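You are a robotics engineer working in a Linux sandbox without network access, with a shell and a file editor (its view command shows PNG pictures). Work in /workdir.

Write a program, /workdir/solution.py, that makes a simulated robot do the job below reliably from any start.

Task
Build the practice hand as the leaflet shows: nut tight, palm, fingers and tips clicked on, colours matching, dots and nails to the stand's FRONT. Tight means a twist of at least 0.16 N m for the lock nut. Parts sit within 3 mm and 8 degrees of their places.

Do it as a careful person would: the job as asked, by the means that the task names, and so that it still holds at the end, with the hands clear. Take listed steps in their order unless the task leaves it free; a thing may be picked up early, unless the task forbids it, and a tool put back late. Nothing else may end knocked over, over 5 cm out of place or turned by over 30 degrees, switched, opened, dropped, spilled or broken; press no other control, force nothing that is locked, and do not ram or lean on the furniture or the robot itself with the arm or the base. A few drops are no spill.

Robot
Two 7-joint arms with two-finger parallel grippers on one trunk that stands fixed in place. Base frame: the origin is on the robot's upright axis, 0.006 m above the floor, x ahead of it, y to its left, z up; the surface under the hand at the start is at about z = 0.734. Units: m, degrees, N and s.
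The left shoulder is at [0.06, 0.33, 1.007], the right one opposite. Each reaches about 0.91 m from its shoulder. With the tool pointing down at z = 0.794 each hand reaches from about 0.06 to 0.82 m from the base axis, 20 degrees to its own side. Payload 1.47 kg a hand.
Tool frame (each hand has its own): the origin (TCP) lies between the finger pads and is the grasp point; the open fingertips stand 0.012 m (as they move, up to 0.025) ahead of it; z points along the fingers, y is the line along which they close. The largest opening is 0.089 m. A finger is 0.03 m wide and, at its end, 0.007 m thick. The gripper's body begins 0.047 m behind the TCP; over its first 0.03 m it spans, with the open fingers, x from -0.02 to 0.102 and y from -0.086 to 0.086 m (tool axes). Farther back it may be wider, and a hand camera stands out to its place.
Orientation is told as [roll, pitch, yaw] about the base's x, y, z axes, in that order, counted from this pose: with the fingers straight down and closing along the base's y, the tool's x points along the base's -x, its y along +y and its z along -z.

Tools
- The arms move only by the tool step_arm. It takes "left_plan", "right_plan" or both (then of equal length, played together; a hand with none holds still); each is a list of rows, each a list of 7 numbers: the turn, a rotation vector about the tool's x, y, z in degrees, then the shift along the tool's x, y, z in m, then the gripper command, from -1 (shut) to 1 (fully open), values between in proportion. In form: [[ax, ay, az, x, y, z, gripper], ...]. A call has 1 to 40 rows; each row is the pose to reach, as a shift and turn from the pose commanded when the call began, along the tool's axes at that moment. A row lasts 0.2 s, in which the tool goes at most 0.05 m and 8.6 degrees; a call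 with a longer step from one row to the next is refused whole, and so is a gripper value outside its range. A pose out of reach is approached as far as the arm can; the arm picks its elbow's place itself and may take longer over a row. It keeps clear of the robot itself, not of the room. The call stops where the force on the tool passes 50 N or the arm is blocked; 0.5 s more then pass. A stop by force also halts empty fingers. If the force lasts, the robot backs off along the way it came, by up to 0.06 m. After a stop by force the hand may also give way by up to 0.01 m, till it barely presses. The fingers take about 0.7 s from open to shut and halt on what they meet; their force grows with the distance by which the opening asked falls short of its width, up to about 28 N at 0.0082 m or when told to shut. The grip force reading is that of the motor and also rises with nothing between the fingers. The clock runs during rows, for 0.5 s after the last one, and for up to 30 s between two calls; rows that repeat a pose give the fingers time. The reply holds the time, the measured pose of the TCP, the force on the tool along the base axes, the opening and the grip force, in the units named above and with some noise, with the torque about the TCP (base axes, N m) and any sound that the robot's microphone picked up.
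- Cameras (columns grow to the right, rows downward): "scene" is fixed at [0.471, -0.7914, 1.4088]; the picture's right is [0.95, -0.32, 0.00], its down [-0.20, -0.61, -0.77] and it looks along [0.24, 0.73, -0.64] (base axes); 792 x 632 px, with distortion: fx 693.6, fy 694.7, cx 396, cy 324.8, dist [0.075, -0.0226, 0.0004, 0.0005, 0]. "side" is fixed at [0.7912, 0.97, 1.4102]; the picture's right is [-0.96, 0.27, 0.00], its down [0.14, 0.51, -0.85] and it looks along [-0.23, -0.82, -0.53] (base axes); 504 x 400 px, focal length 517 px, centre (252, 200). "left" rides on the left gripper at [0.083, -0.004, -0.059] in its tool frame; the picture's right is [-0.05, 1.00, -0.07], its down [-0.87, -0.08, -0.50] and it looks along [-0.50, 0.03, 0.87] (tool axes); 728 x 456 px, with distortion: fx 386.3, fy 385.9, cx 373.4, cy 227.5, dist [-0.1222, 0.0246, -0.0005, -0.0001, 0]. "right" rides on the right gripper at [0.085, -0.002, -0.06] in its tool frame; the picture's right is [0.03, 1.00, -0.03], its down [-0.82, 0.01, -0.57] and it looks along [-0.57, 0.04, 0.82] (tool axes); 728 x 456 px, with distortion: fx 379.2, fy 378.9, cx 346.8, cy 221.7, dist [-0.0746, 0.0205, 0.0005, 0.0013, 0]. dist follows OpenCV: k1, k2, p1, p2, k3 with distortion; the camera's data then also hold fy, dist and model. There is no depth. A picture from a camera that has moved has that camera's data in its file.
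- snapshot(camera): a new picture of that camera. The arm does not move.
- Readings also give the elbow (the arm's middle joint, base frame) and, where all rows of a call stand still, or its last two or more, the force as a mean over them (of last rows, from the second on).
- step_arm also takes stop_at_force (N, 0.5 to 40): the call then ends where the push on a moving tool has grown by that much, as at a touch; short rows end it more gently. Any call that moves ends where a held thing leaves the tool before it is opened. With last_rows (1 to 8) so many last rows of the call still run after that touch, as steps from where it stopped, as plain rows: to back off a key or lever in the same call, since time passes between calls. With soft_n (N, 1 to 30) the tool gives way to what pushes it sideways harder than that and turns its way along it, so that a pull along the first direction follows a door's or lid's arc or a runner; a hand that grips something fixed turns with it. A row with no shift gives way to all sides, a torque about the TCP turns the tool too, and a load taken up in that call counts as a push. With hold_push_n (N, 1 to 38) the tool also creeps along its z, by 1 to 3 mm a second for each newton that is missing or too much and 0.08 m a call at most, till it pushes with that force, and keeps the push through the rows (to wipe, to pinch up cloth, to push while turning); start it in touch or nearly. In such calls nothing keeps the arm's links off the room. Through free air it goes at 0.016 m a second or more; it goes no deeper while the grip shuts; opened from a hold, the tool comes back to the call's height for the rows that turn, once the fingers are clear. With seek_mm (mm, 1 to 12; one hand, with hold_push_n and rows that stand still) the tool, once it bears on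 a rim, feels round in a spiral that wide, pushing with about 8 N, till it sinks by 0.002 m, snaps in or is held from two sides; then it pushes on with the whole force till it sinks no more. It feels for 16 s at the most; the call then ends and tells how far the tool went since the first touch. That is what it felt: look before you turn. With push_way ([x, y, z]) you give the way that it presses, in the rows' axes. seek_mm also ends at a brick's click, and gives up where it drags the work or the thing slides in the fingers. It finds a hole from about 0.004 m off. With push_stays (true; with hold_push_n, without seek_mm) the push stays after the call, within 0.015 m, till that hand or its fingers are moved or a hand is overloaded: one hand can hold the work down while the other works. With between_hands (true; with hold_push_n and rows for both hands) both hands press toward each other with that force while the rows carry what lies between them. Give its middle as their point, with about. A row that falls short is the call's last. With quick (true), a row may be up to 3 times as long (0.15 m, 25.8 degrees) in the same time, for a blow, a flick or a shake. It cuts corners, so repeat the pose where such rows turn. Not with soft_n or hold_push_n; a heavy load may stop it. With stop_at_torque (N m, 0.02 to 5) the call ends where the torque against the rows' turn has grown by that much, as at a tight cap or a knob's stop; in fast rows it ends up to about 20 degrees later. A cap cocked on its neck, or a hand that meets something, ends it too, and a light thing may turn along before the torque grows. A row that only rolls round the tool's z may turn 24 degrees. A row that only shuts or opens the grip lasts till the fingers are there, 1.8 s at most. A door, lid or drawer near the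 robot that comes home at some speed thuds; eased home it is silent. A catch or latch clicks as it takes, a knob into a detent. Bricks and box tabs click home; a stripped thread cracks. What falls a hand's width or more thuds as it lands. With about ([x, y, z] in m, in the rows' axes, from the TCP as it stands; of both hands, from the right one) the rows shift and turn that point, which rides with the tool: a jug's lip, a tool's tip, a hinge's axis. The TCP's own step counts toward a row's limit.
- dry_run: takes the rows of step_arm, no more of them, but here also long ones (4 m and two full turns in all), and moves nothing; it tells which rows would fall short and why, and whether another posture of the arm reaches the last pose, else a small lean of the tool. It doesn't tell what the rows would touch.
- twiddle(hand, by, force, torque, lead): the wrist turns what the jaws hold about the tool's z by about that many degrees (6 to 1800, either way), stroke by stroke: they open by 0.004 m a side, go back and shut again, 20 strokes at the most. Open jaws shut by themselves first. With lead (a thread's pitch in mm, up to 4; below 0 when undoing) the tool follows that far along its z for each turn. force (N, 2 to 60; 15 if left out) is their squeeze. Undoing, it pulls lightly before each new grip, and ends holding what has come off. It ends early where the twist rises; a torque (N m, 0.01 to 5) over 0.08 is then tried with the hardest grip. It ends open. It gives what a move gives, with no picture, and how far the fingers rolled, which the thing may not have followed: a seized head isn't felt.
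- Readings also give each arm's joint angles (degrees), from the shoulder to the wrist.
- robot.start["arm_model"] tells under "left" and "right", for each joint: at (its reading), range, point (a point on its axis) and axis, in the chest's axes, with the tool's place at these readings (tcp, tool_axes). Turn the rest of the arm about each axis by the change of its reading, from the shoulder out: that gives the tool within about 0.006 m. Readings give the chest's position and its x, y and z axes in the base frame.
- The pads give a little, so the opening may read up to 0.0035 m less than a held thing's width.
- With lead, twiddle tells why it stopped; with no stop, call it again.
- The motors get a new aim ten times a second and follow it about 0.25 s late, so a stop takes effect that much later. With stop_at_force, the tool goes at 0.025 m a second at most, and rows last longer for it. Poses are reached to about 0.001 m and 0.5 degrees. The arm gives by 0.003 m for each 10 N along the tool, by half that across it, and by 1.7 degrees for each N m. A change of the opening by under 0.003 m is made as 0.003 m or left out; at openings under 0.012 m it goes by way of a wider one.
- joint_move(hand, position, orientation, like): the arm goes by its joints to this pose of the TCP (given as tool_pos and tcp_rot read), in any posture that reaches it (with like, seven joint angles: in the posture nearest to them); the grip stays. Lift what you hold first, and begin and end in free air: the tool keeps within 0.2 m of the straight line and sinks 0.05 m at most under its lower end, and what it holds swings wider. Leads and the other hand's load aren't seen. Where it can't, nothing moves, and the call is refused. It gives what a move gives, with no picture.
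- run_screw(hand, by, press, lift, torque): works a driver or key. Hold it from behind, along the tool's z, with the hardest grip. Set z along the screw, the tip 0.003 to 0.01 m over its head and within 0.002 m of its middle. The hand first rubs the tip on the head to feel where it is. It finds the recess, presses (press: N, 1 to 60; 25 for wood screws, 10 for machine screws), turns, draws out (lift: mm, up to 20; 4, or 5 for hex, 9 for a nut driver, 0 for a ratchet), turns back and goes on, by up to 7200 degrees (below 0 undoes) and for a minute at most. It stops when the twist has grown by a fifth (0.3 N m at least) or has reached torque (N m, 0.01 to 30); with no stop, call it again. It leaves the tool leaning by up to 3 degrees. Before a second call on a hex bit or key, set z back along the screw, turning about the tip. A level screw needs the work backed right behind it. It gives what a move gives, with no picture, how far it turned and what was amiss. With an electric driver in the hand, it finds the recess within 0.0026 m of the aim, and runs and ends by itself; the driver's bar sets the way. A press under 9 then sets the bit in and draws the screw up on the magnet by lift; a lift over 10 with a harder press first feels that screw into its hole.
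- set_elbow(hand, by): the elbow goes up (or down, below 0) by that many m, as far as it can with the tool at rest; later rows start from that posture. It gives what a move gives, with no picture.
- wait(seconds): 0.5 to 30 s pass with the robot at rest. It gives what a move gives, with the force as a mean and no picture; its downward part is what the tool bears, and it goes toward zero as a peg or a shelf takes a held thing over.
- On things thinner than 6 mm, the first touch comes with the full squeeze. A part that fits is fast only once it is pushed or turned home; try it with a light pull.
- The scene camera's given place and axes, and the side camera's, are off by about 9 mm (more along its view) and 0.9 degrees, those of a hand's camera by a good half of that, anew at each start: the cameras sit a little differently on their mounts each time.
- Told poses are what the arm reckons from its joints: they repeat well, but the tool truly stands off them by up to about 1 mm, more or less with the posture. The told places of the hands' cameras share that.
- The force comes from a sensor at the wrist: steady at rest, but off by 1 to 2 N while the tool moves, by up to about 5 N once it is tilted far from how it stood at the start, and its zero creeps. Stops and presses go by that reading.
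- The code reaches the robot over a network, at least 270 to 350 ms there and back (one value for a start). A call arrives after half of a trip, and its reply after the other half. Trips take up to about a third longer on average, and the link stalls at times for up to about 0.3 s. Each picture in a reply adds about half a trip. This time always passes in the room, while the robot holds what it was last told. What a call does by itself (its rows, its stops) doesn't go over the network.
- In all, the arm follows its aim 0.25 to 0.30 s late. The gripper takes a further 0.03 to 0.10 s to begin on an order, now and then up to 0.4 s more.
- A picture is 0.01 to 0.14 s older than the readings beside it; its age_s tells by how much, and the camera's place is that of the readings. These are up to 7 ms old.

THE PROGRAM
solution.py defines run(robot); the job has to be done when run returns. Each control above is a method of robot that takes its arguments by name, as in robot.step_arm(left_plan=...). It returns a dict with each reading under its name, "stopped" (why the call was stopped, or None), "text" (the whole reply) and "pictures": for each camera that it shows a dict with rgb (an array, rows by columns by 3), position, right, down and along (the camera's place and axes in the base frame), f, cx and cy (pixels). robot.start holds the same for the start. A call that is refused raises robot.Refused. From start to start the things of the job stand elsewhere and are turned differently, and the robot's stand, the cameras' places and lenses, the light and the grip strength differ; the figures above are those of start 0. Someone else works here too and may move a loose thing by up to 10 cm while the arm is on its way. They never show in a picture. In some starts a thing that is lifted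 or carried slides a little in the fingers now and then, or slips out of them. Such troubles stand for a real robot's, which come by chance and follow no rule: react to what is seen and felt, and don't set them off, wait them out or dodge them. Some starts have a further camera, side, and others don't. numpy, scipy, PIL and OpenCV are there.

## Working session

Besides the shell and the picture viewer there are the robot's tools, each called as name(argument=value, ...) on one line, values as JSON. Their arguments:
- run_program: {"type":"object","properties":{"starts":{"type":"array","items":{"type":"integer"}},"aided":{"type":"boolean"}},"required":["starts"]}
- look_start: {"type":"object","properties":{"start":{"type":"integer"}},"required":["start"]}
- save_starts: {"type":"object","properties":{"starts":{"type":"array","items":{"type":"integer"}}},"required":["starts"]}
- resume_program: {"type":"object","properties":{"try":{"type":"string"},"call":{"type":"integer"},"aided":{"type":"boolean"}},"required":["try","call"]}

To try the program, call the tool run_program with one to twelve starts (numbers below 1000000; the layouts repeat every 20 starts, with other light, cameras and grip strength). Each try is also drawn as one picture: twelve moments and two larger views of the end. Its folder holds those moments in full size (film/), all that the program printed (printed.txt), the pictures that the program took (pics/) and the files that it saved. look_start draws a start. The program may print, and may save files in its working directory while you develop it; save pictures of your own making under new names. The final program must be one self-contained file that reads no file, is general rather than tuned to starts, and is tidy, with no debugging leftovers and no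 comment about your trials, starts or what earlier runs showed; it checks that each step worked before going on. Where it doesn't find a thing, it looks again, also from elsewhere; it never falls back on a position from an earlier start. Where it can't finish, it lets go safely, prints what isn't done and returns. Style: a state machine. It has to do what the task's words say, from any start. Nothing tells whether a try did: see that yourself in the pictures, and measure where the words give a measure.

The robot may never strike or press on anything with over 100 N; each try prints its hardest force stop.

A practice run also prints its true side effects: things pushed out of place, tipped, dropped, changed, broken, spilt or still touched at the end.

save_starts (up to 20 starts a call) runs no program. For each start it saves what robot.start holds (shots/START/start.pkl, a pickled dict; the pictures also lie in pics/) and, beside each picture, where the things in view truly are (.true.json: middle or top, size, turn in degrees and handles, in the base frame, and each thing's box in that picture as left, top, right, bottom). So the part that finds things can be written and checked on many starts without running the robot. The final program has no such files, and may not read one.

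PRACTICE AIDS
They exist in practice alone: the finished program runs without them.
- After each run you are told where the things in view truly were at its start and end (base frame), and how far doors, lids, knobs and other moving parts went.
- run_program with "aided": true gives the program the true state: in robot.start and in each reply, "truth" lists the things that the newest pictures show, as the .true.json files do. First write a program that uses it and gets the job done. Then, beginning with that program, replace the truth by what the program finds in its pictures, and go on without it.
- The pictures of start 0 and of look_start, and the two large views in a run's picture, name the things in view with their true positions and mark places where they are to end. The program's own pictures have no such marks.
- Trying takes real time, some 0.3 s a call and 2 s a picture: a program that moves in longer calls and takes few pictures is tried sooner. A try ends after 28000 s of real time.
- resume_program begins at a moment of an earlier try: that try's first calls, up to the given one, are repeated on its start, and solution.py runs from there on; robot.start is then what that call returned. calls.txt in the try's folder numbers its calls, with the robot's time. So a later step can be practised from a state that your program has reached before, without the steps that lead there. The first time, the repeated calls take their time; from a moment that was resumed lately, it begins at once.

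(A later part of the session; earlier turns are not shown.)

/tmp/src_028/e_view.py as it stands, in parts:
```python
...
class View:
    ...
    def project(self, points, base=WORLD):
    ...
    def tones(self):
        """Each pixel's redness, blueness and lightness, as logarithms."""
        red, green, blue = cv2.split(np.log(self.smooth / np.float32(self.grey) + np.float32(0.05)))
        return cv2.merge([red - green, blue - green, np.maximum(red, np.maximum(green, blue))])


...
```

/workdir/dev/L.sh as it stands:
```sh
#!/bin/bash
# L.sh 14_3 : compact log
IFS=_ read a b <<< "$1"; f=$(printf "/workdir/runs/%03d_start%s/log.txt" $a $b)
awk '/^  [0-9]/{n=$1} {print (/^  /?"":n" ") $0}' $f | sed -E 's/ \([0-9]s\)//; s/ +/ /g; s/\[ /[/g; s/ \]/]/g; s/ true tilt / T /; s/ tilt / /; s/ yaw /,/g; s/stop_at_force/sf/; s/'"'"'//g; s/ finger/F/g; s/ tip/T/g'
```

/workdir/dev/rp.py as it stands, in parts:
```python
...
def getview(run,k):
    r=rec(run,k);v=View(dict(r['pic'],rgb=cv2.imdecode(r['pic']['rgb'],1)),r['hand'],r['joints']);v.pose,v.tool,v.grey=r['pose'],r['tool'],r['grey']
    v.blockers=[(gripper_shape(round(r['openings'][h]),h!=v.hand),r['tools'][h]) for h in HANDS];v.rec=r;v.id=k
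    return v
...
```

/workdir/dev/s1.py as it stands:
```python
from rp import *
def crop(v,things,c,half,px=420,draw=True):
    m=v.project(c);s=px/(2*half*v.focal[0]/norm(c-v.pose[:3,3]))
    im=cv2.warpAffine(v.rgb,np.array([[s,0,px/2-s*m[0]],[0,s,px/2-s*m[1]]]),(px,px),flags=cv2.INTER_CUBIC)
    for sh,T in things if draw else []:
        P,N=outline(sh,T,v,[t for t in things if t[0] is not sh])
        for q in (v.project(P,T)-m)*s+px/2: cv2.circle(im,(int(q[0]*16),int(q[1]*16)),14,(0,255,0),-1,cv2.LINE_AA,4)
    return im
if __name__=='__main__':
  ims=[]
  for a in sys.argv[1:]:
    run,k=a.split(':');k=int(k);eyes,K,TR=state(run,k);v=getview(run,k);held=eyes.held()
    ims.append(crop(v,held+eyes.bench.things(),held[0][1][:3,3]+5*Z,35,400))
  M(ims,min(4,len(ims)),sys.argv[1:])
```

run_program(starts=[300,301,305,306,307,308,312,315,316,318,319,304], aided=true)

```text
start 300: the program ran to its end; ended at 2972 s after 1692 calls; force stops 0; side effects: none; picture: runs/028_start300/film.png
truly, at the start (base frame, m): wrist collar middle [0.56, 0.197, 0.746], turned -127.0 degrees; wrist sleeve middle [0.517, -0.298, 0.764], turned 105.0 degrees; lock nut middle [0.652, 0.278, 0.748], turned 5.0 degrees; practice palm middle [0.743, -0.163, 0.793], turned -94.0 degrees; practice thumb middle [0.787, 0.272, 0.752], turned -136.0 degrees; practice index finger middle [0.758, 0.341, 0.769], turned 104.0 degrees; practice middle finger middle [0.755, 0.12, 0.774], turned -98.0 degrees; practice ring finger middle [0.754, 0.286, 0.771], turned 0.0 degrees; practice little finger middle [0.746, 0.203, 0.749], turned 82.0 degrees; red nail fingertip middle [0.669, -0.256, 0.751], turned 2.0 degrees; pink nail fingertip middle [0.57, -0.179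, 0.75], turned 153.0 degrees; purple nail fingertip middle [0.56, -0.105, 0.75], turned -41.0 degrees; teal nail fingertip middle [0.699, -0.319, 0.75], turned 20.0 degrees; yellow nail fingertip middle [0.71, -0.444, 0.741], turned 75.0 degrees; staff t-shirt middle [0.749, 0.561, 0.784], its own corners (two of the hem, then the upper outer ends) [[0.799, 0.657, 0.74], [0.778, 0.626, 0.739], [0.716, 0.66, 0.769], [0.731, 0.659, 0.742]], the middle of its top edge [0.724, 0.504, 0.816], 12% lying open; wash tub middle [0.743, 0.558, 0.774], turned -4.0 degrees
truly, at the end (base frame, m): wrist collar middle [0.695, 0.014, 0.769], turned -17.0 degrees; wrist sleeve middle [0.695, 0.014, 0.794], turned 5.0 degrees; lock nut middle [0.695, 0.014, 0.826], turned -142.0 degrees; practice palm middle [0.694, 0.001, 0.885], turned -94.0 degrees; practice thumb middle [0.691, -0.047, 0.898], turned -92.0 degrees; practice index finger middle [0.693, -0.02, 0.952], turned -94.0 degrees; practice middle finger middle [0.694, 0.003, 0.956], turned -94.0 degrees; practice ring finger middle [0.696, 0.026, 0.953], turned -92.0 degrees; practice little finger middle [0.698, 0.049, 0.946], turned -97.0 degrees; red nail fingertip middle [0.69, -0.046, 0.925], turned -94.0 degrees; pink nail fingertip middle [0.692, -0.02, 0.987], turned -94.0 degrees; purple nail fingertip middle [0.694, 0.003, 0.996], turned -97.0 degrees; teal nail fingertip middle [0.695, 0.026, 0.99], turned -95.0 degrees; yellow nail fingertip middle [0.697, 0.049, 0.975], turned -95.0 degrees; guest towel middle [0.602, -0.56, 0.755], its own corners [[0.561, -0.509, 0.737], [0.616, -0.576, 0.74], [0.673, -0.665, 0.739], [0.661, -0.458, 0.739]], 35% lying open
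locate: the index finger is not where it seemed to be
set_down: the index finger slipped out of the jaws
put_on: the ring finger slipped out of the jaws
locate: the little tip is not where it seemed to be
locate: the little tip is not where it seemed to be
The practice hand is built.

start 301: the program ran to its end; ended at 2348 s after 1273 calls; force stops 0; side effects: none; picture: runs/028_start301/film.png
truly, at the start (base frame, m): wrist collar middle [0.605, 0.308, 0.762], turned -22.0 degrees; wrist sleeve middle [0.578, -0.123, 0.781], turned -1.0 degrees; lock nut middle [0.657, 0.379, 0.761], turned -134.0 degrees; practice palm middle [0.726, -0.055, 0.773], turned 26.0 degrees; practice thumb middle [0.697, 0.31, 0.765], turned -163.0 degrees; practice index finger middle [0.771, 0.422, 0.783], turned 84.0 degrees; practice middle finger middle [0.767, 0.2, 0.787], turned 113.0 degrees; practice ring finger middle [0.773, 0.39, 0.784], turned 138.0 degrees; practice little finger middle [0.776, 0.272, 0.777], turned -129.0 degrees; red nail fingertip middle [0.586, -0.316, 0.757], turned 26.0 degrees; pink nail fingertip middle [0.599, -0.244, 0.763], turned -49.0 degrees; purple nail fingertip middle [0.586, 0.052, 0.763], turned 122.0 degrees; teal nail fingertip middle [0.552, -0.314, 0.755], turned -178.0 degrees; yellow nail fingertip middle [0.675, -0.317, 0.754], turned -152.0 degrees; practice hand stand middle [0.707, 0.106, 0.809], turned -96.0 degrees; practice hand board middle [0.717, 0.105, 0.755], turned -96.0 degrees
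truly, at the end (base frame, m): wrist collar middle [0.706, 0.106, 0.782], turned -122.0 degrees; wrist sleeve middle [0.706, 0.106, 0.807], turned 23.0 degrees; lock nut middle [0.706, 0.106, 0.839], turned 130.0 degrees; practice palm middle [0.705, 0.093, 0.899], turned -97.0 degrees; practice thumb middle [0.698, 0.046, 0.911], turned -97.0 degrees; practice index finger middle [0.702, 0.072, 0.965], turned -98.0 degrees; practice middle finger middle [0.705, 0.095, 0.97], turned -98.0 degrees; practice ring finger middle [0.708, 0.118, 0.967], turned -96.0 degrees; practice little finger middle [0.711, 0.14, 0.959], turned -97.0 degrees; red nail fingertip middle [0.698, 0.046, 0.938], turned -98.0 degrees; pink nail fingertip middle [0.701, 0.072, 1.0], turned -99.0 degrees; purple nail fingertip middle [0.704, 0.095, 1.009], turned -99.0 degrees; teal nail fingertip middle [0.707, 0.118, 1.003], turned -96.0 degrees; yellow nail fingertip middle [0.71, 0.14, 0.988], turned -96.0 degrees; guest towel middle [0.592, -0.465, 0.768], its own corners [[0.553, -0.412, 0.75], [0.606, -0.481, 0.753], [0.659, -0.572, 0.753], [0.654, -0.365, 0.752]], 35% lying open
The practice hand is built.

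start 305: the program ran to its end; ended at 2338 s after 1275 calls; force stops 0; side effects: none; picture: runs/028_start305/film.png
truly, at the start (base frame, m): wrist collar middle [0.535, 0.234, 0.755], turned -74.0 degrees; wrist sleeve middle [0.741, -0.242, 0.777], turned -115.0 degrees; lock nut middle [0.593, 0.38, 0.757], turned 112.0 degrees; practice palm middle [0.766, -0.038, 0.802], turned -85.0 degrees; practice thumb middle [0.658, 0.305, 0.761], turned -60.0 degrees; practice index finger middle [0.687, 0.464, 0.779], turned -135.0 degrees; practice middle finger middle [0.717, 0.259, 0.76], turned 123.0 degrees; practice ring finger middle [0.687, 0.41, 0.76], turned -178.0 degrees; practice little finger middle [0.705, 0.291, 0.773], turned 41.0 degrees; red nail fingertip middle [0.611, -0.082, 0.76], turned 1.0 degrees; pink nail fingertip middle [0.6, -0.185, 0.759], turned 94.0 degrees; purple nail fingertip middle [0.634, -0.023, 0.759], turned -110.0 degrees; teal nail fingertip middle [0.612, -0.29, 0.751], turned 46.0 degrees; yellow nail fingertip middle [0.554, -0.072, 0.75], turned 119.0 degrees; staff t-shirt middle [0.655, 0.677, 0.793], its own corners (two of the hem, then the upper outer ends) [[0.689, 0.78, 0.749], [0.673, 0.746, 0.749], [0.606, 0.77, 0.778], [0.621, 0.771, 0.751]], the middle of its top edge [0.639, 0.617, 0.826], 12% lying open; wash tub middle [0.649, 0.673, 0.783], turned 5.0 degrees
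truly, at the end (base frame, m): wrist collar middle [0.69, 0.129, 0.778], turned 1.0 degrees; wrist sleeve middle [0.69, 0.129, 0.803], turned -74.0 degrees; lock nut middle [0.69, 0.13, 0.835], turned 30.0 degrees; practice palm middle [0.691, 0.116, 0.894], turned -85.0 degrees; practice thumb middle [0.695, 0.069, 0.907], turned -85.0 degrees; practice index finger middle [0.693, 0.095, 0.961], turned -85.0 degrees; practice middle finger middle [0.691, 0.118, 0.966], turned -86.0 degrees; practice ring finger middle [0.689, 0.141, 0.963], turned -85.0 degrees; practice little finger middle [0.687, 0.164, 0.955], turned -87.0 degrees; red nail fingertip middle [0.695, 0.069, 0.934], turned -88.0 degrees; pink nail fingertip middle [0.692, 0.095, 0.997], turned -84.0 degrees; purple nail fingertip middle [0.691, 0.118, 1.006], turned -86.0 degrees; teal nail fingertip middle [0.689, 0.141, 0.999], turned -85.0 degrees; yellow nail fingertip middle [0.687, 0.164, 0.984], turned -84.0 degrees; guest towel middle [0.69, -0.453, 0.764], its own corners [[0.642, -0.409, 0.746], [0.707, -0.466, 0.749], [0.778, -0.545, 0.749], [0.732, -0.342, 0.748]], 35% lying open
pick: the thumb finger is no longer where it was
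pick: the thumb finger slipped out of the jaws
The practice hand is built.

start 306: the program ran to its end; ended at 2504 s after 1365 calls; force stops 0; side effects: none; picture: runs/028_start306/film.png
truly, at the start (base frame, m): wrist collar middle [0.859, 0.123, 0.748], turned 63.0 degrees; wrist sleeve middle [0.647, -0.113, 0.767], turned 70.0 degrees; lock nut middle [0.676, 0.351, 0.747], turned 75.0 degrees; practice palm middle [0.741, -0.081, 0.756], turned 51.0 degrees; practice thumb middle [0.784, 0.301, 0.751], turned 5.0 degrees; practice index finger middle [0.755, 0.414, 0.769], turned -86.0 degrees; practice middle finger middle [0.749, 0.189, 0.773], turned 154.0 degrees; practice ring finger middle [0.746, 0.351, 0.77], turned -169.0 degrees; practice little finger middle [0.748, 0.259, 0.763], turned -1.0 degrees; red nail fingertip middle [0.694, -0.344, 0.742], turned 95.0 degrees; pink nail fingertip middle [0.781, -0.277, 0.749], turned 2.0 degrees; purple nail fingertip middle [0.587, -0.006, 0.746], turned 95.0 degrees; teal nail fingertip middle [0.582, -0.286, 0.741], turned 176.0 degrees; yellow nail fingertip middle [0.627, -0.218, 0.748], turned -35.0 degrees; practice hand stand middle [0.724, 0.083, 0.795], turned -89.0 degrees; practice hand board middle [0.734, 0.083, 0.741], turned -89.0 degrees
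truly, at the end (base frame, m): wrist collar middle [0.723, 0.082, 0.768], turned 17.0 degrees; wrist sleeve middle [0.723, 0.083, 0.793], turned 98.0 degrees; lock nut middle [0.723, 0.083, 0.825], turned -58.0 degrees; practice palm middle [0.723, 0.069, 0.885], turned -90.0 degrees; practice thumb middle [0.723, 0.022, 0.897], turned -89.0 degrees; practice index finger middle [0.723, 0.048, 0.951], turned -90.0 degrees; practice middle finger middle [0.723, 0.071, 0.956], turned -91.0 degrees; practice ring finger middle [0.723, 0.094, 0.953], turned -89.0 degrees; practice little finger middle [0.723, 0.117, 0.945], turned -89.0 degrees; red nail fingertip middle [0.723, 0.021, 0.925], turned -90.0 degrees; pink nail fingertip middle [0.722, 0.048, 0.986], turned -88.0 degrees; purple nail fingertip middle [0.723, 0.071, 0.996], turned -94.0 degrees; teal nail fingertip middle [0.722, 0.094, 0.991], turned -85.0 degrees; yellow nail fingertip middle [0.722, 0.117, 0.975], turned -89.0 degrees; guest towel middle [0.685, -0.498, 0.754], its own corners [[0.64, -0.451, 0.736], [0.701, -0.512, 0.739], [0.766, -0.596, 0.739], [0.734, -0.391, 0.739]], 35% lying open
put_on: the part has turned in the jaws
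set_down: the ring finger slipped out of the jaws
pick: the index tip slipped out of the jaws
pick: the jaws missed the ring tip
The practice hand is built.

start 307: the program ran to its end; ended at 2581 s after 1349 calls; force stops 0; side effects: none; picture: runs/028_start307/film.png
truly, at the start (base frame, m): wrist collar middle [0.555, 0.314, 0.755], turned -12.0 degrees; wrist sleeve middle [0.711, -0.167, 0.778], turned -32.0 degrees; lock nut middle [0.645, 0.337, 0.758], turned -28.0 degrees; practice palm middle [0.79, -0.147, 0.769], turned -131.0 degrees; practice thumb middle [0.594, 0.192, 0.762], turned 112.0 degrees; practice index finger middle [0.731, 0.387, 0.76], turned -46.0 degrees; practice middle finger middle [0.75, 0.148, 0.784], turned -7.0 degrees; practice ring finger middle [0.733, 0.33, 0.781], turned 33.0 degrees; practice little finger middle [0.747, 0.232, 0.759], turned -77.0 degrees; red nail fingertip middle [0.597, -0.242, 0.757], turned 70.0 degrees; pink nail fingertip middle [0.666, -0.371, 0.752], turned 22.0 degrees; purple nail fingertip middle [0.709, -0.084, 0.76], turned -161.0 degrees; teal nail fingertip middle [0.657, -0.152, 0.76], turned -73.0 degrees; yellow nail fingertip middle [0.73, -0.331, 0.759], turned -110.0 degrees; guest towel middle [0.701, -0.535, 0.765], its own corners [[0.654, -0.49, 0.746], [0.717, -0.549, 0.75], [0.785, -0.63, 0.749], [0.746, -0.426, 0.749]], 35% lying open; practice hand stand middle [0.722, 0.047, 0.806], turned -87.0 degrees
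truly, at the end (base frame, m): wrist collar middle [0.722, 0.047, 0.779], turned -139.0 degrees; wrist sleeve middle [0.721, 0.047, 0.804], turned -37.0 degrees; lock nut middle [0.722, 0.047, 0.836], turned -116.0 degrees; practice palm middle [0.723, 0.034, 0.895], turned -87.0 degrees; practice thumb middle [0.725, -0.014, 0.908], turned -87.0 degrees; practice index finger middle [0.724, 0.013, 0.962], turned -89.0 degrees; practice middle finger middle [0.722, 0.036, 0.966], turned -87.0 degrees; practice ring finger middle [0.721, 0.059, 0.963], turned -87.0 degrees; practice little finger middle [0.72, 0.082, 0.956], turned -86.0 degrees; red nail fingertip middle [0.725, -0.014, 0.936], turned -90.0 degrees; pink nail fingertip middle [0.723, 0.013, 0.997], turned -85.0 degrees; purple nail fingertip middle [0.722, 0.036, 1.006], turned -89.0 degrees; teal nail fingertip middle [0.72, 0.059, 1.0], turned -90.0 degrees; yellow nail fingertip middle [0.719, 0.082, 0.985], turned -86.0 degrees; guest towel middle [0.701, -0.535, 0.765], its own corners [[0.654, -0.49, 0.746], [0.717, -0.549, 0.75], [0.785, -0.63, 0.749], [0.746, -0.426, 0.749]], 35% lying open; staff t-shirt middle [0.707, 0.596, 0.793], its own corners (two of the hem, then the upper outer ends) [[0.745, 0.697, 0.749], [0.728, 0.664, 0.749], [0.662, 0.69, 0.779], [0.677, 0.691, 0.752]], the middle of its top edge [0.689, 0.536, 0.826], 12% lying open
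The practice hand is built.

start 308: the program ran to its end; ended at 3146 s after 1743 calls; force stops 0; side effects: none; picture: runs/028_start308/film.png
truly, at the start (base frame, m): wrist collar middle [0.628, 0.309, 0.764], turned -75.0 degrees; wrist sleeve middle [0.725, -0.216, 0.783], turned -177.0 degrees; lock nut middle [0.58, 0.377, 0.763], turned 125.0 degrees; practice palm middle [0.713, -0.032, 0.773], turned -12.0 degrees; practice thumb middle [0.739, 0.33, 0.767], turned 106.0 degrees; practice index finger middle [0.674, 0.446, 0.784], turned 49.0 degrees; practice middle finger middle [0.708, 0.258, 0.765], turned -86.0 degrees; practice ring finger middle [0.687, 0.403, 0.786], turned 69.0 degrees; practice little finger middle [0.698, 0.293, 0.778], turned -59.0 degrees; red nail fingertip middle [0.679, -0.156, 0.766], turned 19.0 degrees; pink nail fingertip middle [0.587, -0.083, 0.765], turned -40.0 degrees; purple nail fingertip middle [0.559, 0.04, 0.765], turned -114.0 degrees; teal nail fingertip middle [0.841, -0.071, 0.765], turned 158.0 degrees; yellow nail fingertip middle [0.706, -0.272, 0.76], turned -74.0 degrees; practice hand stand middle [0.675, 0.125, 0.811], turned -84.0 degrees; practice hand board middle [0.685, 0.126, 0.756], turned -84.0 degrees
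truly, at the end (base frame, m): wrist collar middle [0.659, 0.127, 0.784], turned -93.0 degrees; wrist sleeve middle [0.659, 0.126, 0.809], turned 166.0 degrees; lock nut middle [0.659, 0.126, 0.841], turned -11.0 degrees; practice palm middle [0.658, 0.113, 0.9], turned -95.0 degrees; practice thumb middle [0.654, 0.066, 0.913], turned -92.0 degrees; practice index finger middle [0.657, 0.092, 0.967], turned -95.0 degrees; practice middle finger middle [0.658, 0.115, 0.971], turned -93.0 degrees; practice ring finger middle [0.66, 0.138, 0.968], turned -93.0 degrees; practice little finger middle [0.662, 0.161, 0.961], turned -96.0 degrees; red nail fingertip middle [0.654, 0.066, 0.94], turned -95.0 degrees; pink nail fingertip middle [0.656, 0.092, 1.002], turned -95.0 degrees; purple nail fingertip middle [0.658, 0.115, 1.011], turned -95.0 degrees; teal nail fingertip middle [0.66, 0.138, 1.005], turned -96.0 degrees; yellow nail fingertip middle [0.661, 0.161, 0.99], turned -91.0 degrees; guest towel middle [0.678, -0.458, 0.769], its own corners [[0.63, -0.414, 0.751], [0.695, -0.47, 0.755], [0.767, -0.549, 0.754], [0.719, -0.347, 0.754]], 35% lying open; staff t-shirt middle [0.637, 0.672, 0.798], its own corners (two of the hem, then the upper outer ends) [[0.67, 0.775, 0.754], [0.654, 0.741, 0.754], [0.587, 0.765, 0.784], [0.602, 0.766, 0.756]], the middle of its top edge [0.621, 0.612, 0.831], 12% lying open
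put_on: the thumb finger can't be lined up in this grip
locate: the ring finger is not where it seemed to be
locate: the little finger is not where it seemed to be
locate: the little tip is not where it seemed to be
locate: the little tip is not where it seemed to be
The practice hand is built.

start 312: the program ran to its end; ended at 2648 s after 1391 calls; force stops 0; side effects: none; picture: runs/028_start312/film.png
truly, at the start (base frame, m): wrist collar middle [0.605, 0.253, 0.757], turned -102.0 degrees; wrist sleeve middle [0.69, -0.309, 0.776], turned 3.0 degrees; lock nut middle [0.615, 0.344, 0.756], turned 32.0 degrees; practice palm middle [0.73, -0.087, 0.767], turned 102.0 degrees; practice thumb middle [0.744, 0.34, 0.76], turned 84.0 degrees; practice index finger middle [0.694, 0.423, 0.777], turned -17.0 degrees; practice middle finger middle [0.723, 0.205, 0.758], turned 7.0 degrees; practice ring finger middle [0.704, 0.365, 0.779], turned 11.0 degrees; practice little finger middle [0.71, 0.294, 0.757], turned -51.0 degrees; red nail fingertip middle [0.663, -0.382, 0.751], turned -135.0 degrees; pink nail fingertip middle [0.592, -0.229, 0.758], turned 160.0 degrees; purple nail fingertip middle [0.547, -0.073, 0.75], turned 101.0 degrees; teal nail fingertip middle [0.817, -0.13, 0.757], turned 139.0 degrees; yellow nail fingertip middle [0.655, -0.115, 0.756], turned 60.0 degrees; staff t-shirt middle [0.639, 0.626, 0.791], its own corners (two of the hem, then the upper outer ends) [[0.671, 0.729, 0.747], [0.656, 0.695, 0.747], [0.588, 0.718, 0.776], [0.603, 0.719, 0.749]], the middle of its top edge [0.624, 0.565, 0.824], 12% lying open; wash tub middle [0.633, 0.622, 0.782], turned 6.0 degrees
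truly, at the end (base frame, m): wrist collar middle [0.682, 0.08, 0.777], turned -144.0 degrees; wrist sleeve middle [0.683, 0.08, 0.802], turned 47.0 degrees; lock nut middle [0.683, 0.079, 0.834], turned -55.0 degrees; practice palm middle [0.685, 0.066, 0.893], turned -83.0 degrees; practice thumb middle [0.69, 0.019, 0.905], turned -82.0 degrees; practice index finger middle [0.687, 0.045, 0.959], turned -84.0 degrees; practice middle finger middle [0.684, 0.068, 0.964], turned -80.0 degrees; practice ring finger middle [0.681, 0.091, 0.961], turned -83.0 degrees; practice little finger middle [0.679, 0.114, 0.953], turned -82.0 degrees; red nail fingertip middle [0.69, 0.019, 0.933], turned -85.0 degrees; pink nail fingertip middle [0.687, 0.045, 0.996], turned -83.0 degrees; purple nail fingertip middle [0.684, 0.068, 1.003], turned -83.0 degrees; teal nail fingertip middle [0.681, 0.091, 0.998], turned -83.0 degrees; yellow nail fingertip middle [0.678, 0.114, 0.983], turned -81.0 degrees; guest towel middle [0.694, -0.503, 0.762], its own corners [[0.645, -0.461, 0.744], [0.711, -0.516, 0.748], [0.784, -0.594, 0.747], [0.734, -0.392, 0.747]], 35% lying open; staff t-shirt middle [0.639, 0.626, 0.791], its own corners (two of the hem, then the upper outer ends) [[0.671, 0.729, 0.747], [0.656, 0.695, 0.747], [0.588, 0.718, 0.776], [0.603, 0.719, 0.749]], the middle of its top edge [0.624, 0.565, 0.824], 12% lying open
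The practice hand is built.

start 315: the program ran to its end; ended at 2436 s after 1314 calls; force stops 0; side effects: none; picture: runs/028_start315/film.png
truly, at the start (base frame, m): wrist collar middle [0.56, 0.447, 0.763], turned 165.0 degrees; wrist sleeve middle [0.676, -0.118, 0.782], turned 32.0 degrees; lock nut middle [0.617, 0.482, 0.762], turned -23.0 degrees; practice palm middle [0.739, -0.015, 0.77], turned -158.0 degrees; practice thumb middle [0.549, 0.18, 0.766], turned -93.0 degrees; practice index finger middle [0.72, 0.53, 0.784], turned 62.0 degrees; practice middle finger middle [0.727, 0.303, 0.788], turned -145.0 degrees; practice ring finger middle [0.721, 0.463, 0.785], turned 83.0 degrees; practice little finger middle [0.706, 0.389, 0.764], turned 146.0 degrees; red nail fingertip middle [0.661, -0.224, 0.757], turned 70.0 degrees; pink nail fingertip middle [0.596, 0.035, 0.764], turned 33.0 degrees; purple nail fingertip middle [0.56, 0.053, 0.764], turned 147.0 degrees; teal nail fingertip middle [0.54, -0.1, 0.756], turned -141.0 degrees; yellow nail fingertip middle [0.712, -0.196, 0.763], turned -47.0 degrees; practice hand stand middle [0.678, 0.192, 0.81], turned -88.0 degrees; practice hand board middle [0.688, 0.192, 0.756], turned -88.0 degrees
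truly, at the end (base frame, m): wrist collar middle [0.677, 0.191, 0.783], turned 117.0 degrees; wrist sleeve middle [0.678, 0.192, 0.808], turned 102.0 degrees; lock nut middle [0.678, 0.191, 0.84], turned -150.0 degrees; practice palm middle [0.678, 0.178, 0.899], turned -89.0 degrees; practice thumb middle [0.679, 0.13, 0.912], turned -87.0 degrees; practice index finger middle [0.679, 0.157, 0.966], turned -90.0 degrees; practice middle finger middle [0.678, 0.18, 0.971], turned -88.0 degrees; practice ring finger middle [0.677, 0.203, 0.968], turned -89.0 degrees; practice little finger middle [0.677, 0.226, 0.96], turned -90.0 degrees; red nail fingertip middle [0.679, 0.13, 0.939], turned -89.0 degrees; pink nail fingertip middle [0.678, 0.157, 1.002], turned -89.0 degrees; purple nail fingertip middle [0.677, 0.18, 1.01], turned -89.0 degrees; teal nail fingertip middle [0.677, 0.203, 1.005], turned -89.0 degrees; yellow nail fingertip middle [0.676, 0.226, 0.989], turned -87.0 degrees; guest towel middle [0.641, -0.389, 0.769], its own corners [[0.596, -0.343, 0.751], [0.657, -0.404, 0.754], [0.723, -0.487, 0.754], [0.69, -0.282, 0.753]], 35% lying open; practice hand stand middle [0.678, 0.191, 0.81], turned -89.0 degrees
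locate: the nut is not where it seemed to be
The practice hand is built.

start 316: the program ran to its end; ended at 3966 s after 2291 calls; force stops 0; side effects: none; picture: runs/028_start316/film.png
truly, at the start (base frame, m): wrist collar middle [0.58, 0.204, 0.747], turned 162.0 degrees; wrist sleeve middle [0.586, -0.057, 0.762], turned -124.0 degrees; lock nut middle [0.648, 0.402, 0.75], turned 12.0 degrees; practice palm middle [0.804, -0.033, 0.795], turned -80.0 degrees; practice thumb middle [0.582, 0.342, 0.746], turned 66.0 degrees; practice index finger middle [0.761, 0.469, 0.771], turned -1.0 degrees; practice middle finger middle [0.77, 0.25, 0.776], turned 178.0 degrees; practice ring finger middle [0.762, 0.427, 0.773], turned 41.0 degrees; practice little finger middle [0.768, 0.305, 0.765], turned 118.0 degrees; red nail fingertip middle [0.74, -0.179, 0.753], turned 9.0 degrees; pink nail fingertip middle [0.578, -0.124, 0.744], turned 34.0 degrees; purple nail fingertip middle [0.613, 0.068, 0.752], turned -156.0 degrees; teal nail fingertip middle [0.846, -0.066, 0.751], turned -176.0 degrees; yellow nail fingertip middle [0.749, -0.222, 0.75], turned -146.0 degrees; practice hand stand middle [0.734, 0.138, 0.798], turned -88.0 degrees
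truly, at the end (base frame, m): wrist collar middle [0.734, 0.137, 0.771], turned -89.0 degrees; wrist sleeve middle [0.734, 0.137, 0.796], turned -158.0 degrees; lock nut middle [0.734, 0.137, 0.828], turned -78.0 degrees; practice palm middle [0.735, 0.124, 0.887], turned -88.0 degrees; practice thumb middle [0.737, 0.076, 0.899], turned -87.0 degrees; practice index finger middle [0.736, 0.103, 0.953], turned -87.0 degrees; practice middle finger middle [0.735, 0.126, 0.958], turned -88.0 degrees; practice ring finger middle [0.734, 0.149, 0.955], turned -88.0 degrees; practice little finger middle [0.733, 0.172, 0.947], turned -88.0 degrees; red nail fingertip middle [0.736, 0.076, 0.928], turned -90.0 degrees; pink nail fingertip middle [0.735, 0.103, 0.989], turned -91.0 degrees; purple nail fingertip middle [0.734, 0.126, 0.998], turned -84.0 degrees; teal nail fingertip middle [0.733, 0.149, 0.992], turned -86.0 degrees; yellow nail fingertip middle [0.732, 0.171, 0.977], turned -83.0 degrees; guest towel middle [0.704, -0.444, 0.756], its own corners [[0.658, -0.398, 0.738], [0.72, -0.457, 0.742], [0.787, -0.54, 0.741], [0.751, -0.335, 0.741]], 35% lying open
put_on: the sleeve slipped out of the jaws
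The practice hand is built.

start 318: the program ran to its end; ended at 2441 s after 1348 calls; force stops 0; side effects: none; picture: runs/028_start318/film.png
truly, at the start (base frame, m): wrist collar middle [0.811, 0.365, 0.765], turned 11.0 degrees; wrist sleeve middle [0.681, -0.159, 0.784], turned -143.0 degrees; lock nut middle [0.627, 0.345, 0.764], turned -19.0 degrees; practice palm middle [0.763, -0.08, 0.809], turned -83.0 degrees; practice thumb middle [0.579, 0.259, 0.768], turned 95.0 degrees; practice index finger middle [0.747, 0.399, 0.766], turned 37.0 degrees; practice middle finger middle [0.724, 0.199, 0.79], turned -80.0 degrees; practice ring finger middle [0.717, 0.372, 0.787], turned -93.0 degrees; practice little finger middle [0.743, 0.248, 0.779], turned 10.0 degrees; red nail fingertip middle [0.753, -0.342, 0.759], turned 75.0 degrees; pink nail fingertip middle [0.778, -0.285, 0.766], turned 144.0 degrees; purple nail fingertip middle [0.593, -0.057, 0.766], turned 103.0 degrees; teal nail fingertip middle [0.7, -0.26, 0.766], turned 112.0 degrees; yellow nail fingertip middle [0.618, -0.247, 0.765], turned -113.0 degrees; guest towel middle [0.661, -0.489, 0.771], its own corners [[0.616, -0.443, 0.752], [0.677, -0.503, 0.756], [0.743, -0.587, 0.755], [0.71, -0.382, 0.755]], 35% lying open; staff t-shirt middle [0.697, 0.641, 0.799], its own corners (two of the hem, then the upper outer ends) [[0.737, 0.741, 0.755], [0.72, 0.708, 0.755], [0.654, 0.737, 0.785], [0.669, 0.737, 0.758]], the middle of its top edge [0.677, 0.581, 0.832], 12% lying open
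truly, at the end (base frame, m): wrist collar middle [0.694, 0.093, 0.785], turned 6.0 degrees; wrist sleeve middle [0.695, 0.092, 0.81], turned -123.0 degrees; lock nut middle [0.695, 0.093, 0.842], turned -136.0 degrees; practice palm middle [0.696, 0.079, 0.901], turned -87.0 degrees; practice thumb middle [0.698, 0.032, 0.914], turned -86.0 degrees; practice index finger middle [0.697, 0.059, 0.968], turned -89.0 degrees; practice middle finger middle [0.695, 0.082, 0.972], turned -87.0 degrees; practice ring finger middle [0.694, 0.104, 0.969], turned -87.0 degrees; practice little finger middle [0.693, 0.127, 0.962], turned -85.0 degrees; red nail fingertip middle [0.698, 0.032, 0.941], turned -90.0 degrees; pink nail fingertip middle [0.696, 0.059, 1.003], turned -86.0 degrees; purple nail fingertip middle [0.695, 0.081, 1.012], turned -87.0 degrees; teal nail fingertip middle [0.694, 0.105, 1.006], turned -86.0 degrees; yellow nail fingertip middle [0.692, 0.127, 0.991], turned -87.0 degrees; guest towel middle [0.661, -0.489, 0.771], its own corners [[0.616, -0.443, 0.752], [0.677, -0.503, 0.756], [0.743, -0.587, 0.755], [0.71, -0.382, 0.755]], 35% lying open
truly, parts that move: pink mailer tuck flap turns from 90 (shut) to 0 (open) degrees: -0 at the start, -0 to -0 on the way, -0 at the end
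pick: the nut is no longer where it was
The practice hand is built.

start 319: the program ran to its end; ended at 2407 s after 1316 calls; force stops 0; side effects: none; picture: runs/028_start319/film.png
truly, at the start (base frame, m): wrist collar middle [0.579, 0.282, 0.764], turned -71.0 degrees; wrist sleeve middle [0.676, -0.161, 0.783], turned 119.0 degrees; lock nut middle [0.625, 0.408, 0.763], turned 57.0 degrees; practice palm middle [0.754, -0.04, 0.773], turned 72.0 degrees; practice thumb middle [0.575, 0.143, 0.767], turned 157.0 degrees; practice index finger middle [0.726, 0.458, 0.766], turned 63.0 degrees; practice middle finger middle [0.751, 0.257, 0.789], turned -19.0 degrees; practice ring finger middle [0.754, 0.419, 0.786], turned 66.0 degrees; practice little finger middle [0.732, 0.323, 0.778], turned 40.0 degrees; red nail fingertip middle [0.665, -0.257, 0.762], turned 153.0 degrees; pink nail fingertip middle [0.582, -0.024, 0.765], turned -55.0 degrees; purple nail fingertip middle [0.573, 0.098, 0.765], turned -39.0 degrees; teal nail fingertip middle [0.686, -0.076, 0.765], turned -141.0 degrees; yellow nail fingertip middle [0.634, -0.312, 0.756], turned 131.0 degrees; practice hand stand middle [0.693, 0.146, 0.811], turned -92.0 degrees
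truly, at the end (base frame, m): wrist collar middle [0.694, 0.146, 0.784], turned 160.0 degrees; wrist sleeve middle [0.693, 0.146, 0.809], turned 151.0 degrees; lock nut middle [0.693, 0.146, 0.841], turned -73.0 degrees; practice palm middle [0.693, 0.132, 0.9], turned -93.0 degrees; practice thumb middle [0.69, 0.085, 0.913], turned -91.0 degrees; practice index finger middle [0.692, 0.111, 0.967], turned -91.0 degrees; practice middle finger middle [0.693, 0.134, 0.971], turned -92.0 degrees; practice ring finger middle [0.694, 0.157, 0.968], turned -94.0 degrees; practice little finger middle [0.695, 0.18, 0.961], turned -92.0 degrees; red nail fingertip middle [0.69, 0.085, 0.941], turned -92.0 degrees; pink nail fingertip middle [0.691, 0.111, 1.002], turned -93.0 degrees; purple nail fingertip middle [0.692, 0.134, 1.011], turned -91.0 degrees; teal nail fingertip middle [0.693, 0.157, 1.006], turned -93.0 degrees; yellow nail fingertip middle [0.694, 0.18, 0.99], turned -87.0 degrees; guest towel middle [0.621, -0.432, 0.77], its own corners [[0.579, -0.383, 0.752], [0.636, -0.447, 0.755], [0.697, -0.535, 0.755], [0.676, -0.328, 0.754]], 35% lying open
locate: the sleeve is not where it seemed to be
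locate: the index finger is not where it seemed to be
The practice hand is built.

start 304: the program ran to its end; ended at 2923 s after 1583 calls; force stops 0; side effects: none; picture: runs/028_start304/film.png
truly, at the start (base frame, m): wrist collar middle [0.582, 0.078, 0.764], turned 89.0 degrees; wrist sleeve middle [0.657, -0.312, 0.783], turned -139.0 degrees; lock nut middle [0.647, 0.334, 0.763], turned 98.0 degrees; practice palm middle [0.704, -0.14, 0.772], turned -27.0 degrees; practice thumb middle [0.79, 0.288, 0.767], turned 127.0 degrees; practice index finger middle [0.762, 0.389, 0.785], turned 173.0 degrees; practice middle finger middle [0.753, 0.191, 0.766], turned 111.0 degrees; practice ring finger middle [0.746, 0.332, 0.786], turned -73.0 degrees; practice little finger middle [0.741, 0.22, 0.779], turned 2.0 degrees; red nail fingertip middle [0.573, -0.152, 0.767], turned -155.0 degrees; pink nail fingertip middle [0.601, -0.293, 0.765], turned 84.0 degrees; purple nail fingertip middle [0.578, -0.016, 0.766], turned 11.0 degrees; teal nail fingertip middle [0.583, -0.196, 0.765], turned -134.0 degrees; yellow nail fingertip middle [0.78, -0.108, 0.764], turned 138.0 degrees; staff t-shirt middle [0.752, 0.608, 0.799], its own corners (two of the hem, then the upper outer ends) [[0.801, 0.704, 0.755], [0.78, 0.673, 0.755], [0.718, 0.707, 0.784], [0.733, 0.706, 0.757]], the middle of its top edge [0.726, 0.551, 0.832], 12% lying open; wash tub middle [0.745, 0.605, 0.789], turned -4.0 degrees
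truly, at the end (base frame, m): wrist collar middle [0.701, 0.061, 0.784], turned -160.0 degrees; wrist sleeve middle [0.701, 0.061, 0.809], turned -109.0 degrees; lock nut middle [0.701, 0.061, 0.841], turned -39.0 degrees; practice palm middle [0.7, 0.048, 0.901], turned -93.0 degrees; practice thumb middle [0.697, 0.0, 0.913], turned -93.0 degrees; practice index finger middle [0.699, 0.027, 0.967], turned -94.0 degrees; practice middle finger middle [0.7, 0.05, 0.972], turned -94.0 degrees; practice ring finger middle [0.702, 0.073, 0.969], turned -94.0 degrees; practice little finger middle [0.703, 0.096, 0.961], turned -95.0 degrees; red nail fingertip middle [0.697, 0.0, 0.94], turned -93.0 degrees; pink nail fingertip middle [0.698, 0.027, 1.003], turned -95.0 degrees; purple nail fingertip middle [0.7, 0.05, 1.012], turned -89.0 degrees; teal nail fingertip middle [0.701, 0.073, 1.006], turned -93.0 degrees; yellow nail fingertip middle [0.703, 0.096, 0.991], turned -93.0 degrees; guest towel middle [0.612, -0.514, 0.77], its own corners [[0.571, -0.463, 0.752], [0.627, -0.529, 0.756], [0.684, -0.618, 0.755], [0.67, -0.411, 0.755]], 35% lying open
put_on: the part has turned in the jaws
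locate: the thumb finger is not where it seemed to be
put_on: the part has turned in the jaws
put_on: the part has turned in the jaws
put_on: the middle finger can't be lined up in this grip
set_down: the index tip slipped out of the jaws
The practice hand is built.
```

```bash
cd /workdir/dev; for r in 308 316 304 300 306; do echo == $r; ./L.sh 28_$r | grep '!!\|survey\|search\|clicks 0\|^[0-9]* press' | grep -v "collar clicks\|sleeve clicks\|nut clicks" | cut -c1-140 | head -24; done
```

```text
== 308
71 survey (42s) board [675.5 124.6 756.7] -84.3 missing []
475 !! put_on [thumbF] n475: the thumbF cant be lined up in this grip
749 !! locate [ringF] n749: the ringF is not where it seemed to be
763 search ringF None
832 survey (15s) board [675.5 124.6 756.7] -84.3 missing []
902 !! locate [littleF] n902: the littleF is not where it seemed to be
915 search littleF [677.9 295.2 777.6] 0.1,-72.9 | err [0.9 0.2 -0.4] T 0,-74.0
1393 !! locate [littleT] n1393: the littleT is not where it seemed to be
1406 search littleT None
1474 survey board [675.5 124.6 756.7] -84.3 missing []
1485 !! locate [littleT] n1485: the littleT is not where it seemed to be
1499 search littleT None
1574 survey board [675.5 124.6 756.7] -84.3 missing []
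== 316
72 survey (41s) board [735.2 138. 744.1] -87.7 missing [sleeve, indexT]
137 search sleeve None
152 search sleeve None
165 search sleeve None
174 search sleeve None
244 survey (27s) board [735.2 138. 744.1] -87.7 missing [indexT]
270 !! put_on [sleeve] n270: the sleeve slipped out of the jaws
280 search sleeve [626.5 79.6 766.6] 89.6,23.4 | err [0.5 -0.4 0.6] T 90,-157.0
1065 search indexT None
1079 search indexT None
1093 search indexT None
1106 search indexT None
1119 search indexT None
1192 survey (11s) board [735.2 138. 744.1] -87.7 missing [indexT]
1206 search indexT None
1221 search indexT None
1234 search indexT None
1247 search indexT None
1259 search indexT None
1275 search indexT None
1344 survey (10s) board [735.2 138. 744.1] -87.7 missing [indexT]
1357 search indexT None
1371 search indexT None
1383 search indexT None
== 304
72 survey (40s) board [702.2 61.6 757.6] -93.5 missing []
478 !! put_on [thumbF] n478: the part has turned in the jaws
500 !! locate [thumbF] n500: the thumbF is not where it seemed to be
515 search thumbF [622.9 145.2 777.3] 0.2,53.3 | err [0.9 0.2 0.3] T 0,47.0
539 !! put_on [thumbF] n539: the part has turned in the jaws
572 !! put_on [thumbF] n572: the part has turned in the jaws
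771 !! put_on [middleF] n771: the middleF cant be lined up in this grip
969 release littleF clicks 0 off [-1.2 2.2 -12.6]
973 press littleF
1135 !! set_down [indexT] n1135: the indexT slipped out of the jaws
1145 search indexT [694.6 -108.9 764.7] 97.2,-149.2 | err [0.6 0.1 -0.3] T 97,-149.0
== 300
72 survey (40s) board [696.2 15.5 742.] -93.9 missing [sleeve, littleT]
144 search sleeve [518.3 -298.4 763.1] 10.5,-3.4 | err [1.3 -0.4 -0.9] T 10,105.0
517 !! locate [indexF] n517: the indexF is not where it seemed to be
544 !! set_down [indexF] n544: the indexF slipped out of the jaws
553 search indexF [589.3 201.4 750.7] 91.5,-22.7 | err [0.3 1.4 0.7] T 92,46.0
730 !! put_on [ringF] n730: the ringF slipped out of the jaws
734 search ringF None
802 survey (14s) board [696.2 15.5 742.] -93.9 missing []
1422 !! locate [littleT] n1422: the littleT is not where it seemed to be
1437 search littleT None
1503 survey board [696.2 15.5 742.] -93.9 missing []
1514 !! locate [littleT] n1514: the littleT is not where it seemed to be
1527 search littleT None
1595 survey board [696.2 15.5 742.] -93.9 missing []
== 306
70 survey (37s) board [724.4 83. 741.6] -88.5 missing []
481 !! put_on [thumbF] n481: the part has turned in the jaws
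678 !! set_down [ringF] n678: the ringF slipped out of the jaws
689 search ringF [681.8 282.5 750.3] 91.4,-55.9 | err [0.8 0.5 0.3] T 92,123.0
935 !! pick [indexT] n935: the indexT slipped out of the jaws
944 search indexT [596.4 31.4 748.5] 98.2,163.9 | err [0.4 -0.6 -0.5] T 98,164.0
1163 !! pick [ringT] n1163: the jaws missed the ringT
```

```bash
cd /workdir/dev && ./L.sh 28_316 | grep 'survey\|search' | tail -n +22 | grep -v None | cut -c1-140; timeout 300 python s3.py 28_316 "index tip" 1192 | cut -c1-220
```

```text
1497 survey (11s) board [735.2 138. 744.1] -87.7 missing [indexT]
1647 survey (11s) board [735.2 138. 744.1] -87.7 missing [indexT]
1798 survey (11s) board [735.2 138. 744.1] -87.7 missing [indexT]
1848 search indexT [578. -123.7 743.5] 87.2,34.7 | err [0. 0.3 -0.5] T 87,34.0
{'name': 'pink nail fingertip', 'centre': [0.578, -0.124, 0.744], 'size': [0.017, 0.016, 0.033], 'yaw': 34.0, 'tilt': 87, 'foot_top_z': [0.734, 0.753]} [ 255.57 -167.5    -0.06]
[(1127, array([611., 115.]), True, 540), (1134, array([565., 123.]), True, 711), (1157, array([656.,  46.]), True, 476), (1166, array([498., 348.]), False, 404), (1172, array([381., 309.]), True, 354), (1176, array([269.
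places 16 [array([ 578., -110.,  736.]), array([ 585., -136.,  736.]), array([ 569., -129.,  736.])]
 p index tip [ 588. -126.  744.] 26 94 -> 0 [ 591. -125.  743.] 34 95
 p little tip [ 578. -129.  743.] -64 94 -> 0 [ 577. -127.  743.] -52 95
 p little tip [ 559. -125.  743.] 34 94 -> 0 [ 559. -125.  742.] 30 95
 p little tip [ 555. -129.  743.] 105 87 -> 0 [ 553. -129.  744.] 104 86
 p little tip [ 579. -129.  743.] -64 94 -> 0 [ 578. -127.  744.] -58 95
places 6 [array([ 578., -110.,  736.]), array([ 585., -136.,  736.])]
 p index tip [ 588. -126.  744.] 26 94 -> 0 [ 591. -125.  743.] 34 95
places 6 [array([ 578., -110.,  736.]), array([ 585., -136.,  736.])]
['index tip']
```

View /workdir/v/m.png

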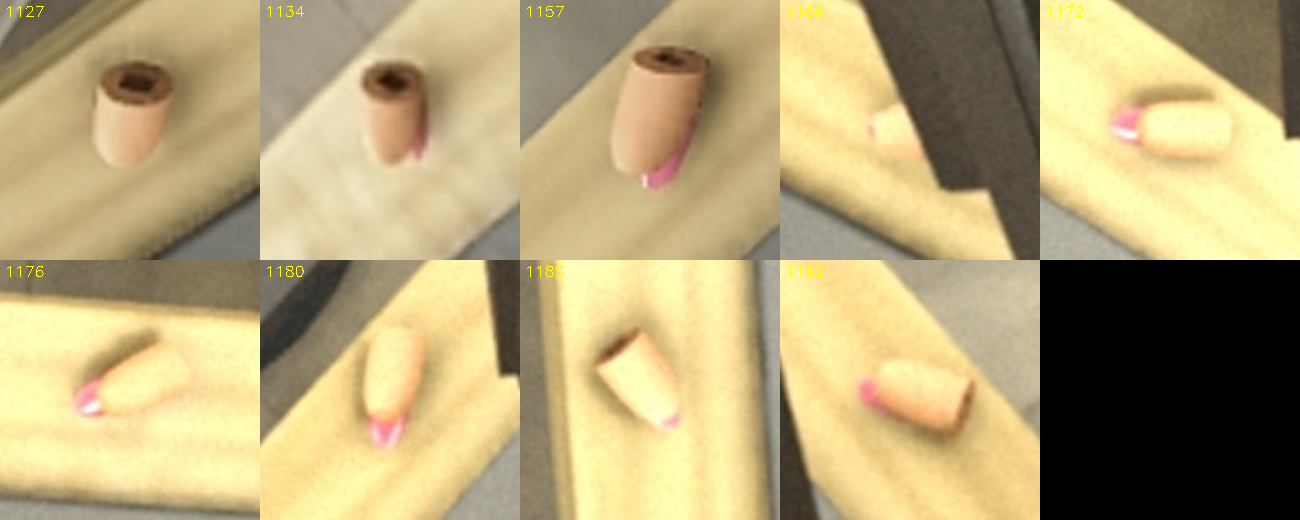

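```bash
cd /workdir/dev && sed -n 1,45p ../src/g_calibrate.py; cat > f5.py <<'E'
from s1 import *
run='28_316';c=np.array([578,-124,750.])
for k in (1127,1172,1176,1180,1185,1192):
    v=getview(run,k);u,w=v.project(c).round().astype(int);u2,w2=v.project(c+[0,30,-14]).round().astype(int)
    print(k,v.grey,v.smooth[w,u].round(),v.tones[w,u],'table',v.smooth[w2,u2].round(),v.tones[w2,u2],v.rgb.reshape(-1,3).max(0),np.percentile(v.smooth[...,0],[90,95,99]).round())
E
timeout 100 python f5.py
```

```text
# ---------------------------------------------------------------- where the hand cameras truly sit

def tie_points(views):
    """Features seen in two views: the views' indices, and the sight lines in each camera's axes."""
    sift, features, ties = cv2.SIFT_create(1200, contrastThreshold=0.012, enable_precise_upscale=True), [], []
    for view in views:
        keys, codes = sift.detectAndCompute(cv2.cvtColor(view.rgb, cv2.COLOR_RGB2GRAY), 1 - view.covered(view.blockers, 40))
        features.append((view.rays([k.pt for k in keys]), np.sqrt(codes / codes.sum(1, keepdims=True))))
    for i, j in itertools.combinations(range(len(views)), 2):
        gaps = np.sqrt(np.maximum(2 - 2 * features[i][1] @ features[j][1].T, 0))
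        match, two = gaps.argmin(1), np.partition(gaps, 1, axis=1)
        good = (two[:, 0] < 0.72 * two[:, 1]) & (gaps.argmin(0)[match] == np.arange(len(match)))
        ties.append(np.c_[np.tile([i, j], (good.sum(), 1)), features[i][0][good], features[j][0][match[good]]])
    ties = np.vstack(ties)
    return ties[:, :2].astype(int), ties[:, 2:].reshape(-1, 2, 3)


def misses(poses, pairs, rays):
    """By what angle each pair of sight lines fails to meet."""
    a, b = np.einsum("nkij,nkj->kni", poses[pairs, :3, :3], rays)
    base = poses[pairs[:, 1], :3, 3] - poses[pairs[:, 0], :3, 3]
    n, m = np.cross(base, a), np.cross(base, b)
    return np.degrees((n * b).sum(1) / (np.hypot(norm(n), norm(m)) + 1e-9))


class Cameras:
    """Takes pictures with the hand cameras and corrects their told places."""

    def __init__(self, rig):
        self.rig = rig
        self.told = {h: inv(rig.tool(h)) @ View(rig.robot.start["pictures"][h]).told for h in HANDS}
        self.mounts = dict(self.told)
        self.greys = {h: np.full(3, 130.0) for h in HANDS}

    def snap(self, hand):
        view = View(self.rig.call("snapshot", camera=hand)["pictures"][hand], hand, self.rig.joints(hand))
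        view.grey = self.greys[hand]
        view.blockers = [(gripper_shape(round(self.rig.opening(h)), h != hand), self.rig.tool(h)) for h in HANDS]
        return self.place(view)

    def place(self, view):
        view.tool = view.told @ inv(self.told[view.hand]) @ self.rig.arms[view.hand].correction(view.joints)
        view.pose = view.tool @ self.mounts[view.hand]
        return view

1127 [132.75 132.26 125.84] [229. 188. 143.] [ 0.19 -0.22  0.57] table [183. 161. 112.] [ 0.12 -0.3   0.36] [243 229 248] [214. 218. 225.]
1172 [168.31 164.71 149.52] [254. 254. 191.] [-0.02 -0.18  0.46] table [253. 236. 161.] [ 0.05 -0.27  0.44] [255 255 252] [254. 255. 255.]
1176 [168.31 164.71 149.52] [255. 252. 182.] [-0.01 -0.22  0.46] table [252. 226. 155.] [ 0.09 -0.27  0.44] [255 255 252] [254. 255. 255.]
1180 [168.31 164.71 149.52] [255. 248. 176.] [ 0.01 -0.23  0.45] table [247. 216. 141.] [ 0.11 -0.32  0.42] [255 255 248] [254. 255. 255.]
1185 [168.31 164.71 149.52] [253. 253. 186.] [-0.02 -0.2   0.46] table [254. 230. 158.] [ 0.07 -0.27  0.44] [255 255 245] [254. 255. 255.]
1192 [168.31 164.71 149.52] [253. 239. 170.] [ 0.04 -0.23  0.44] table [230. 197. 125.] [ 0.13 -0.34  0.35] [255 255 255] [254. 255. 255.]
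```

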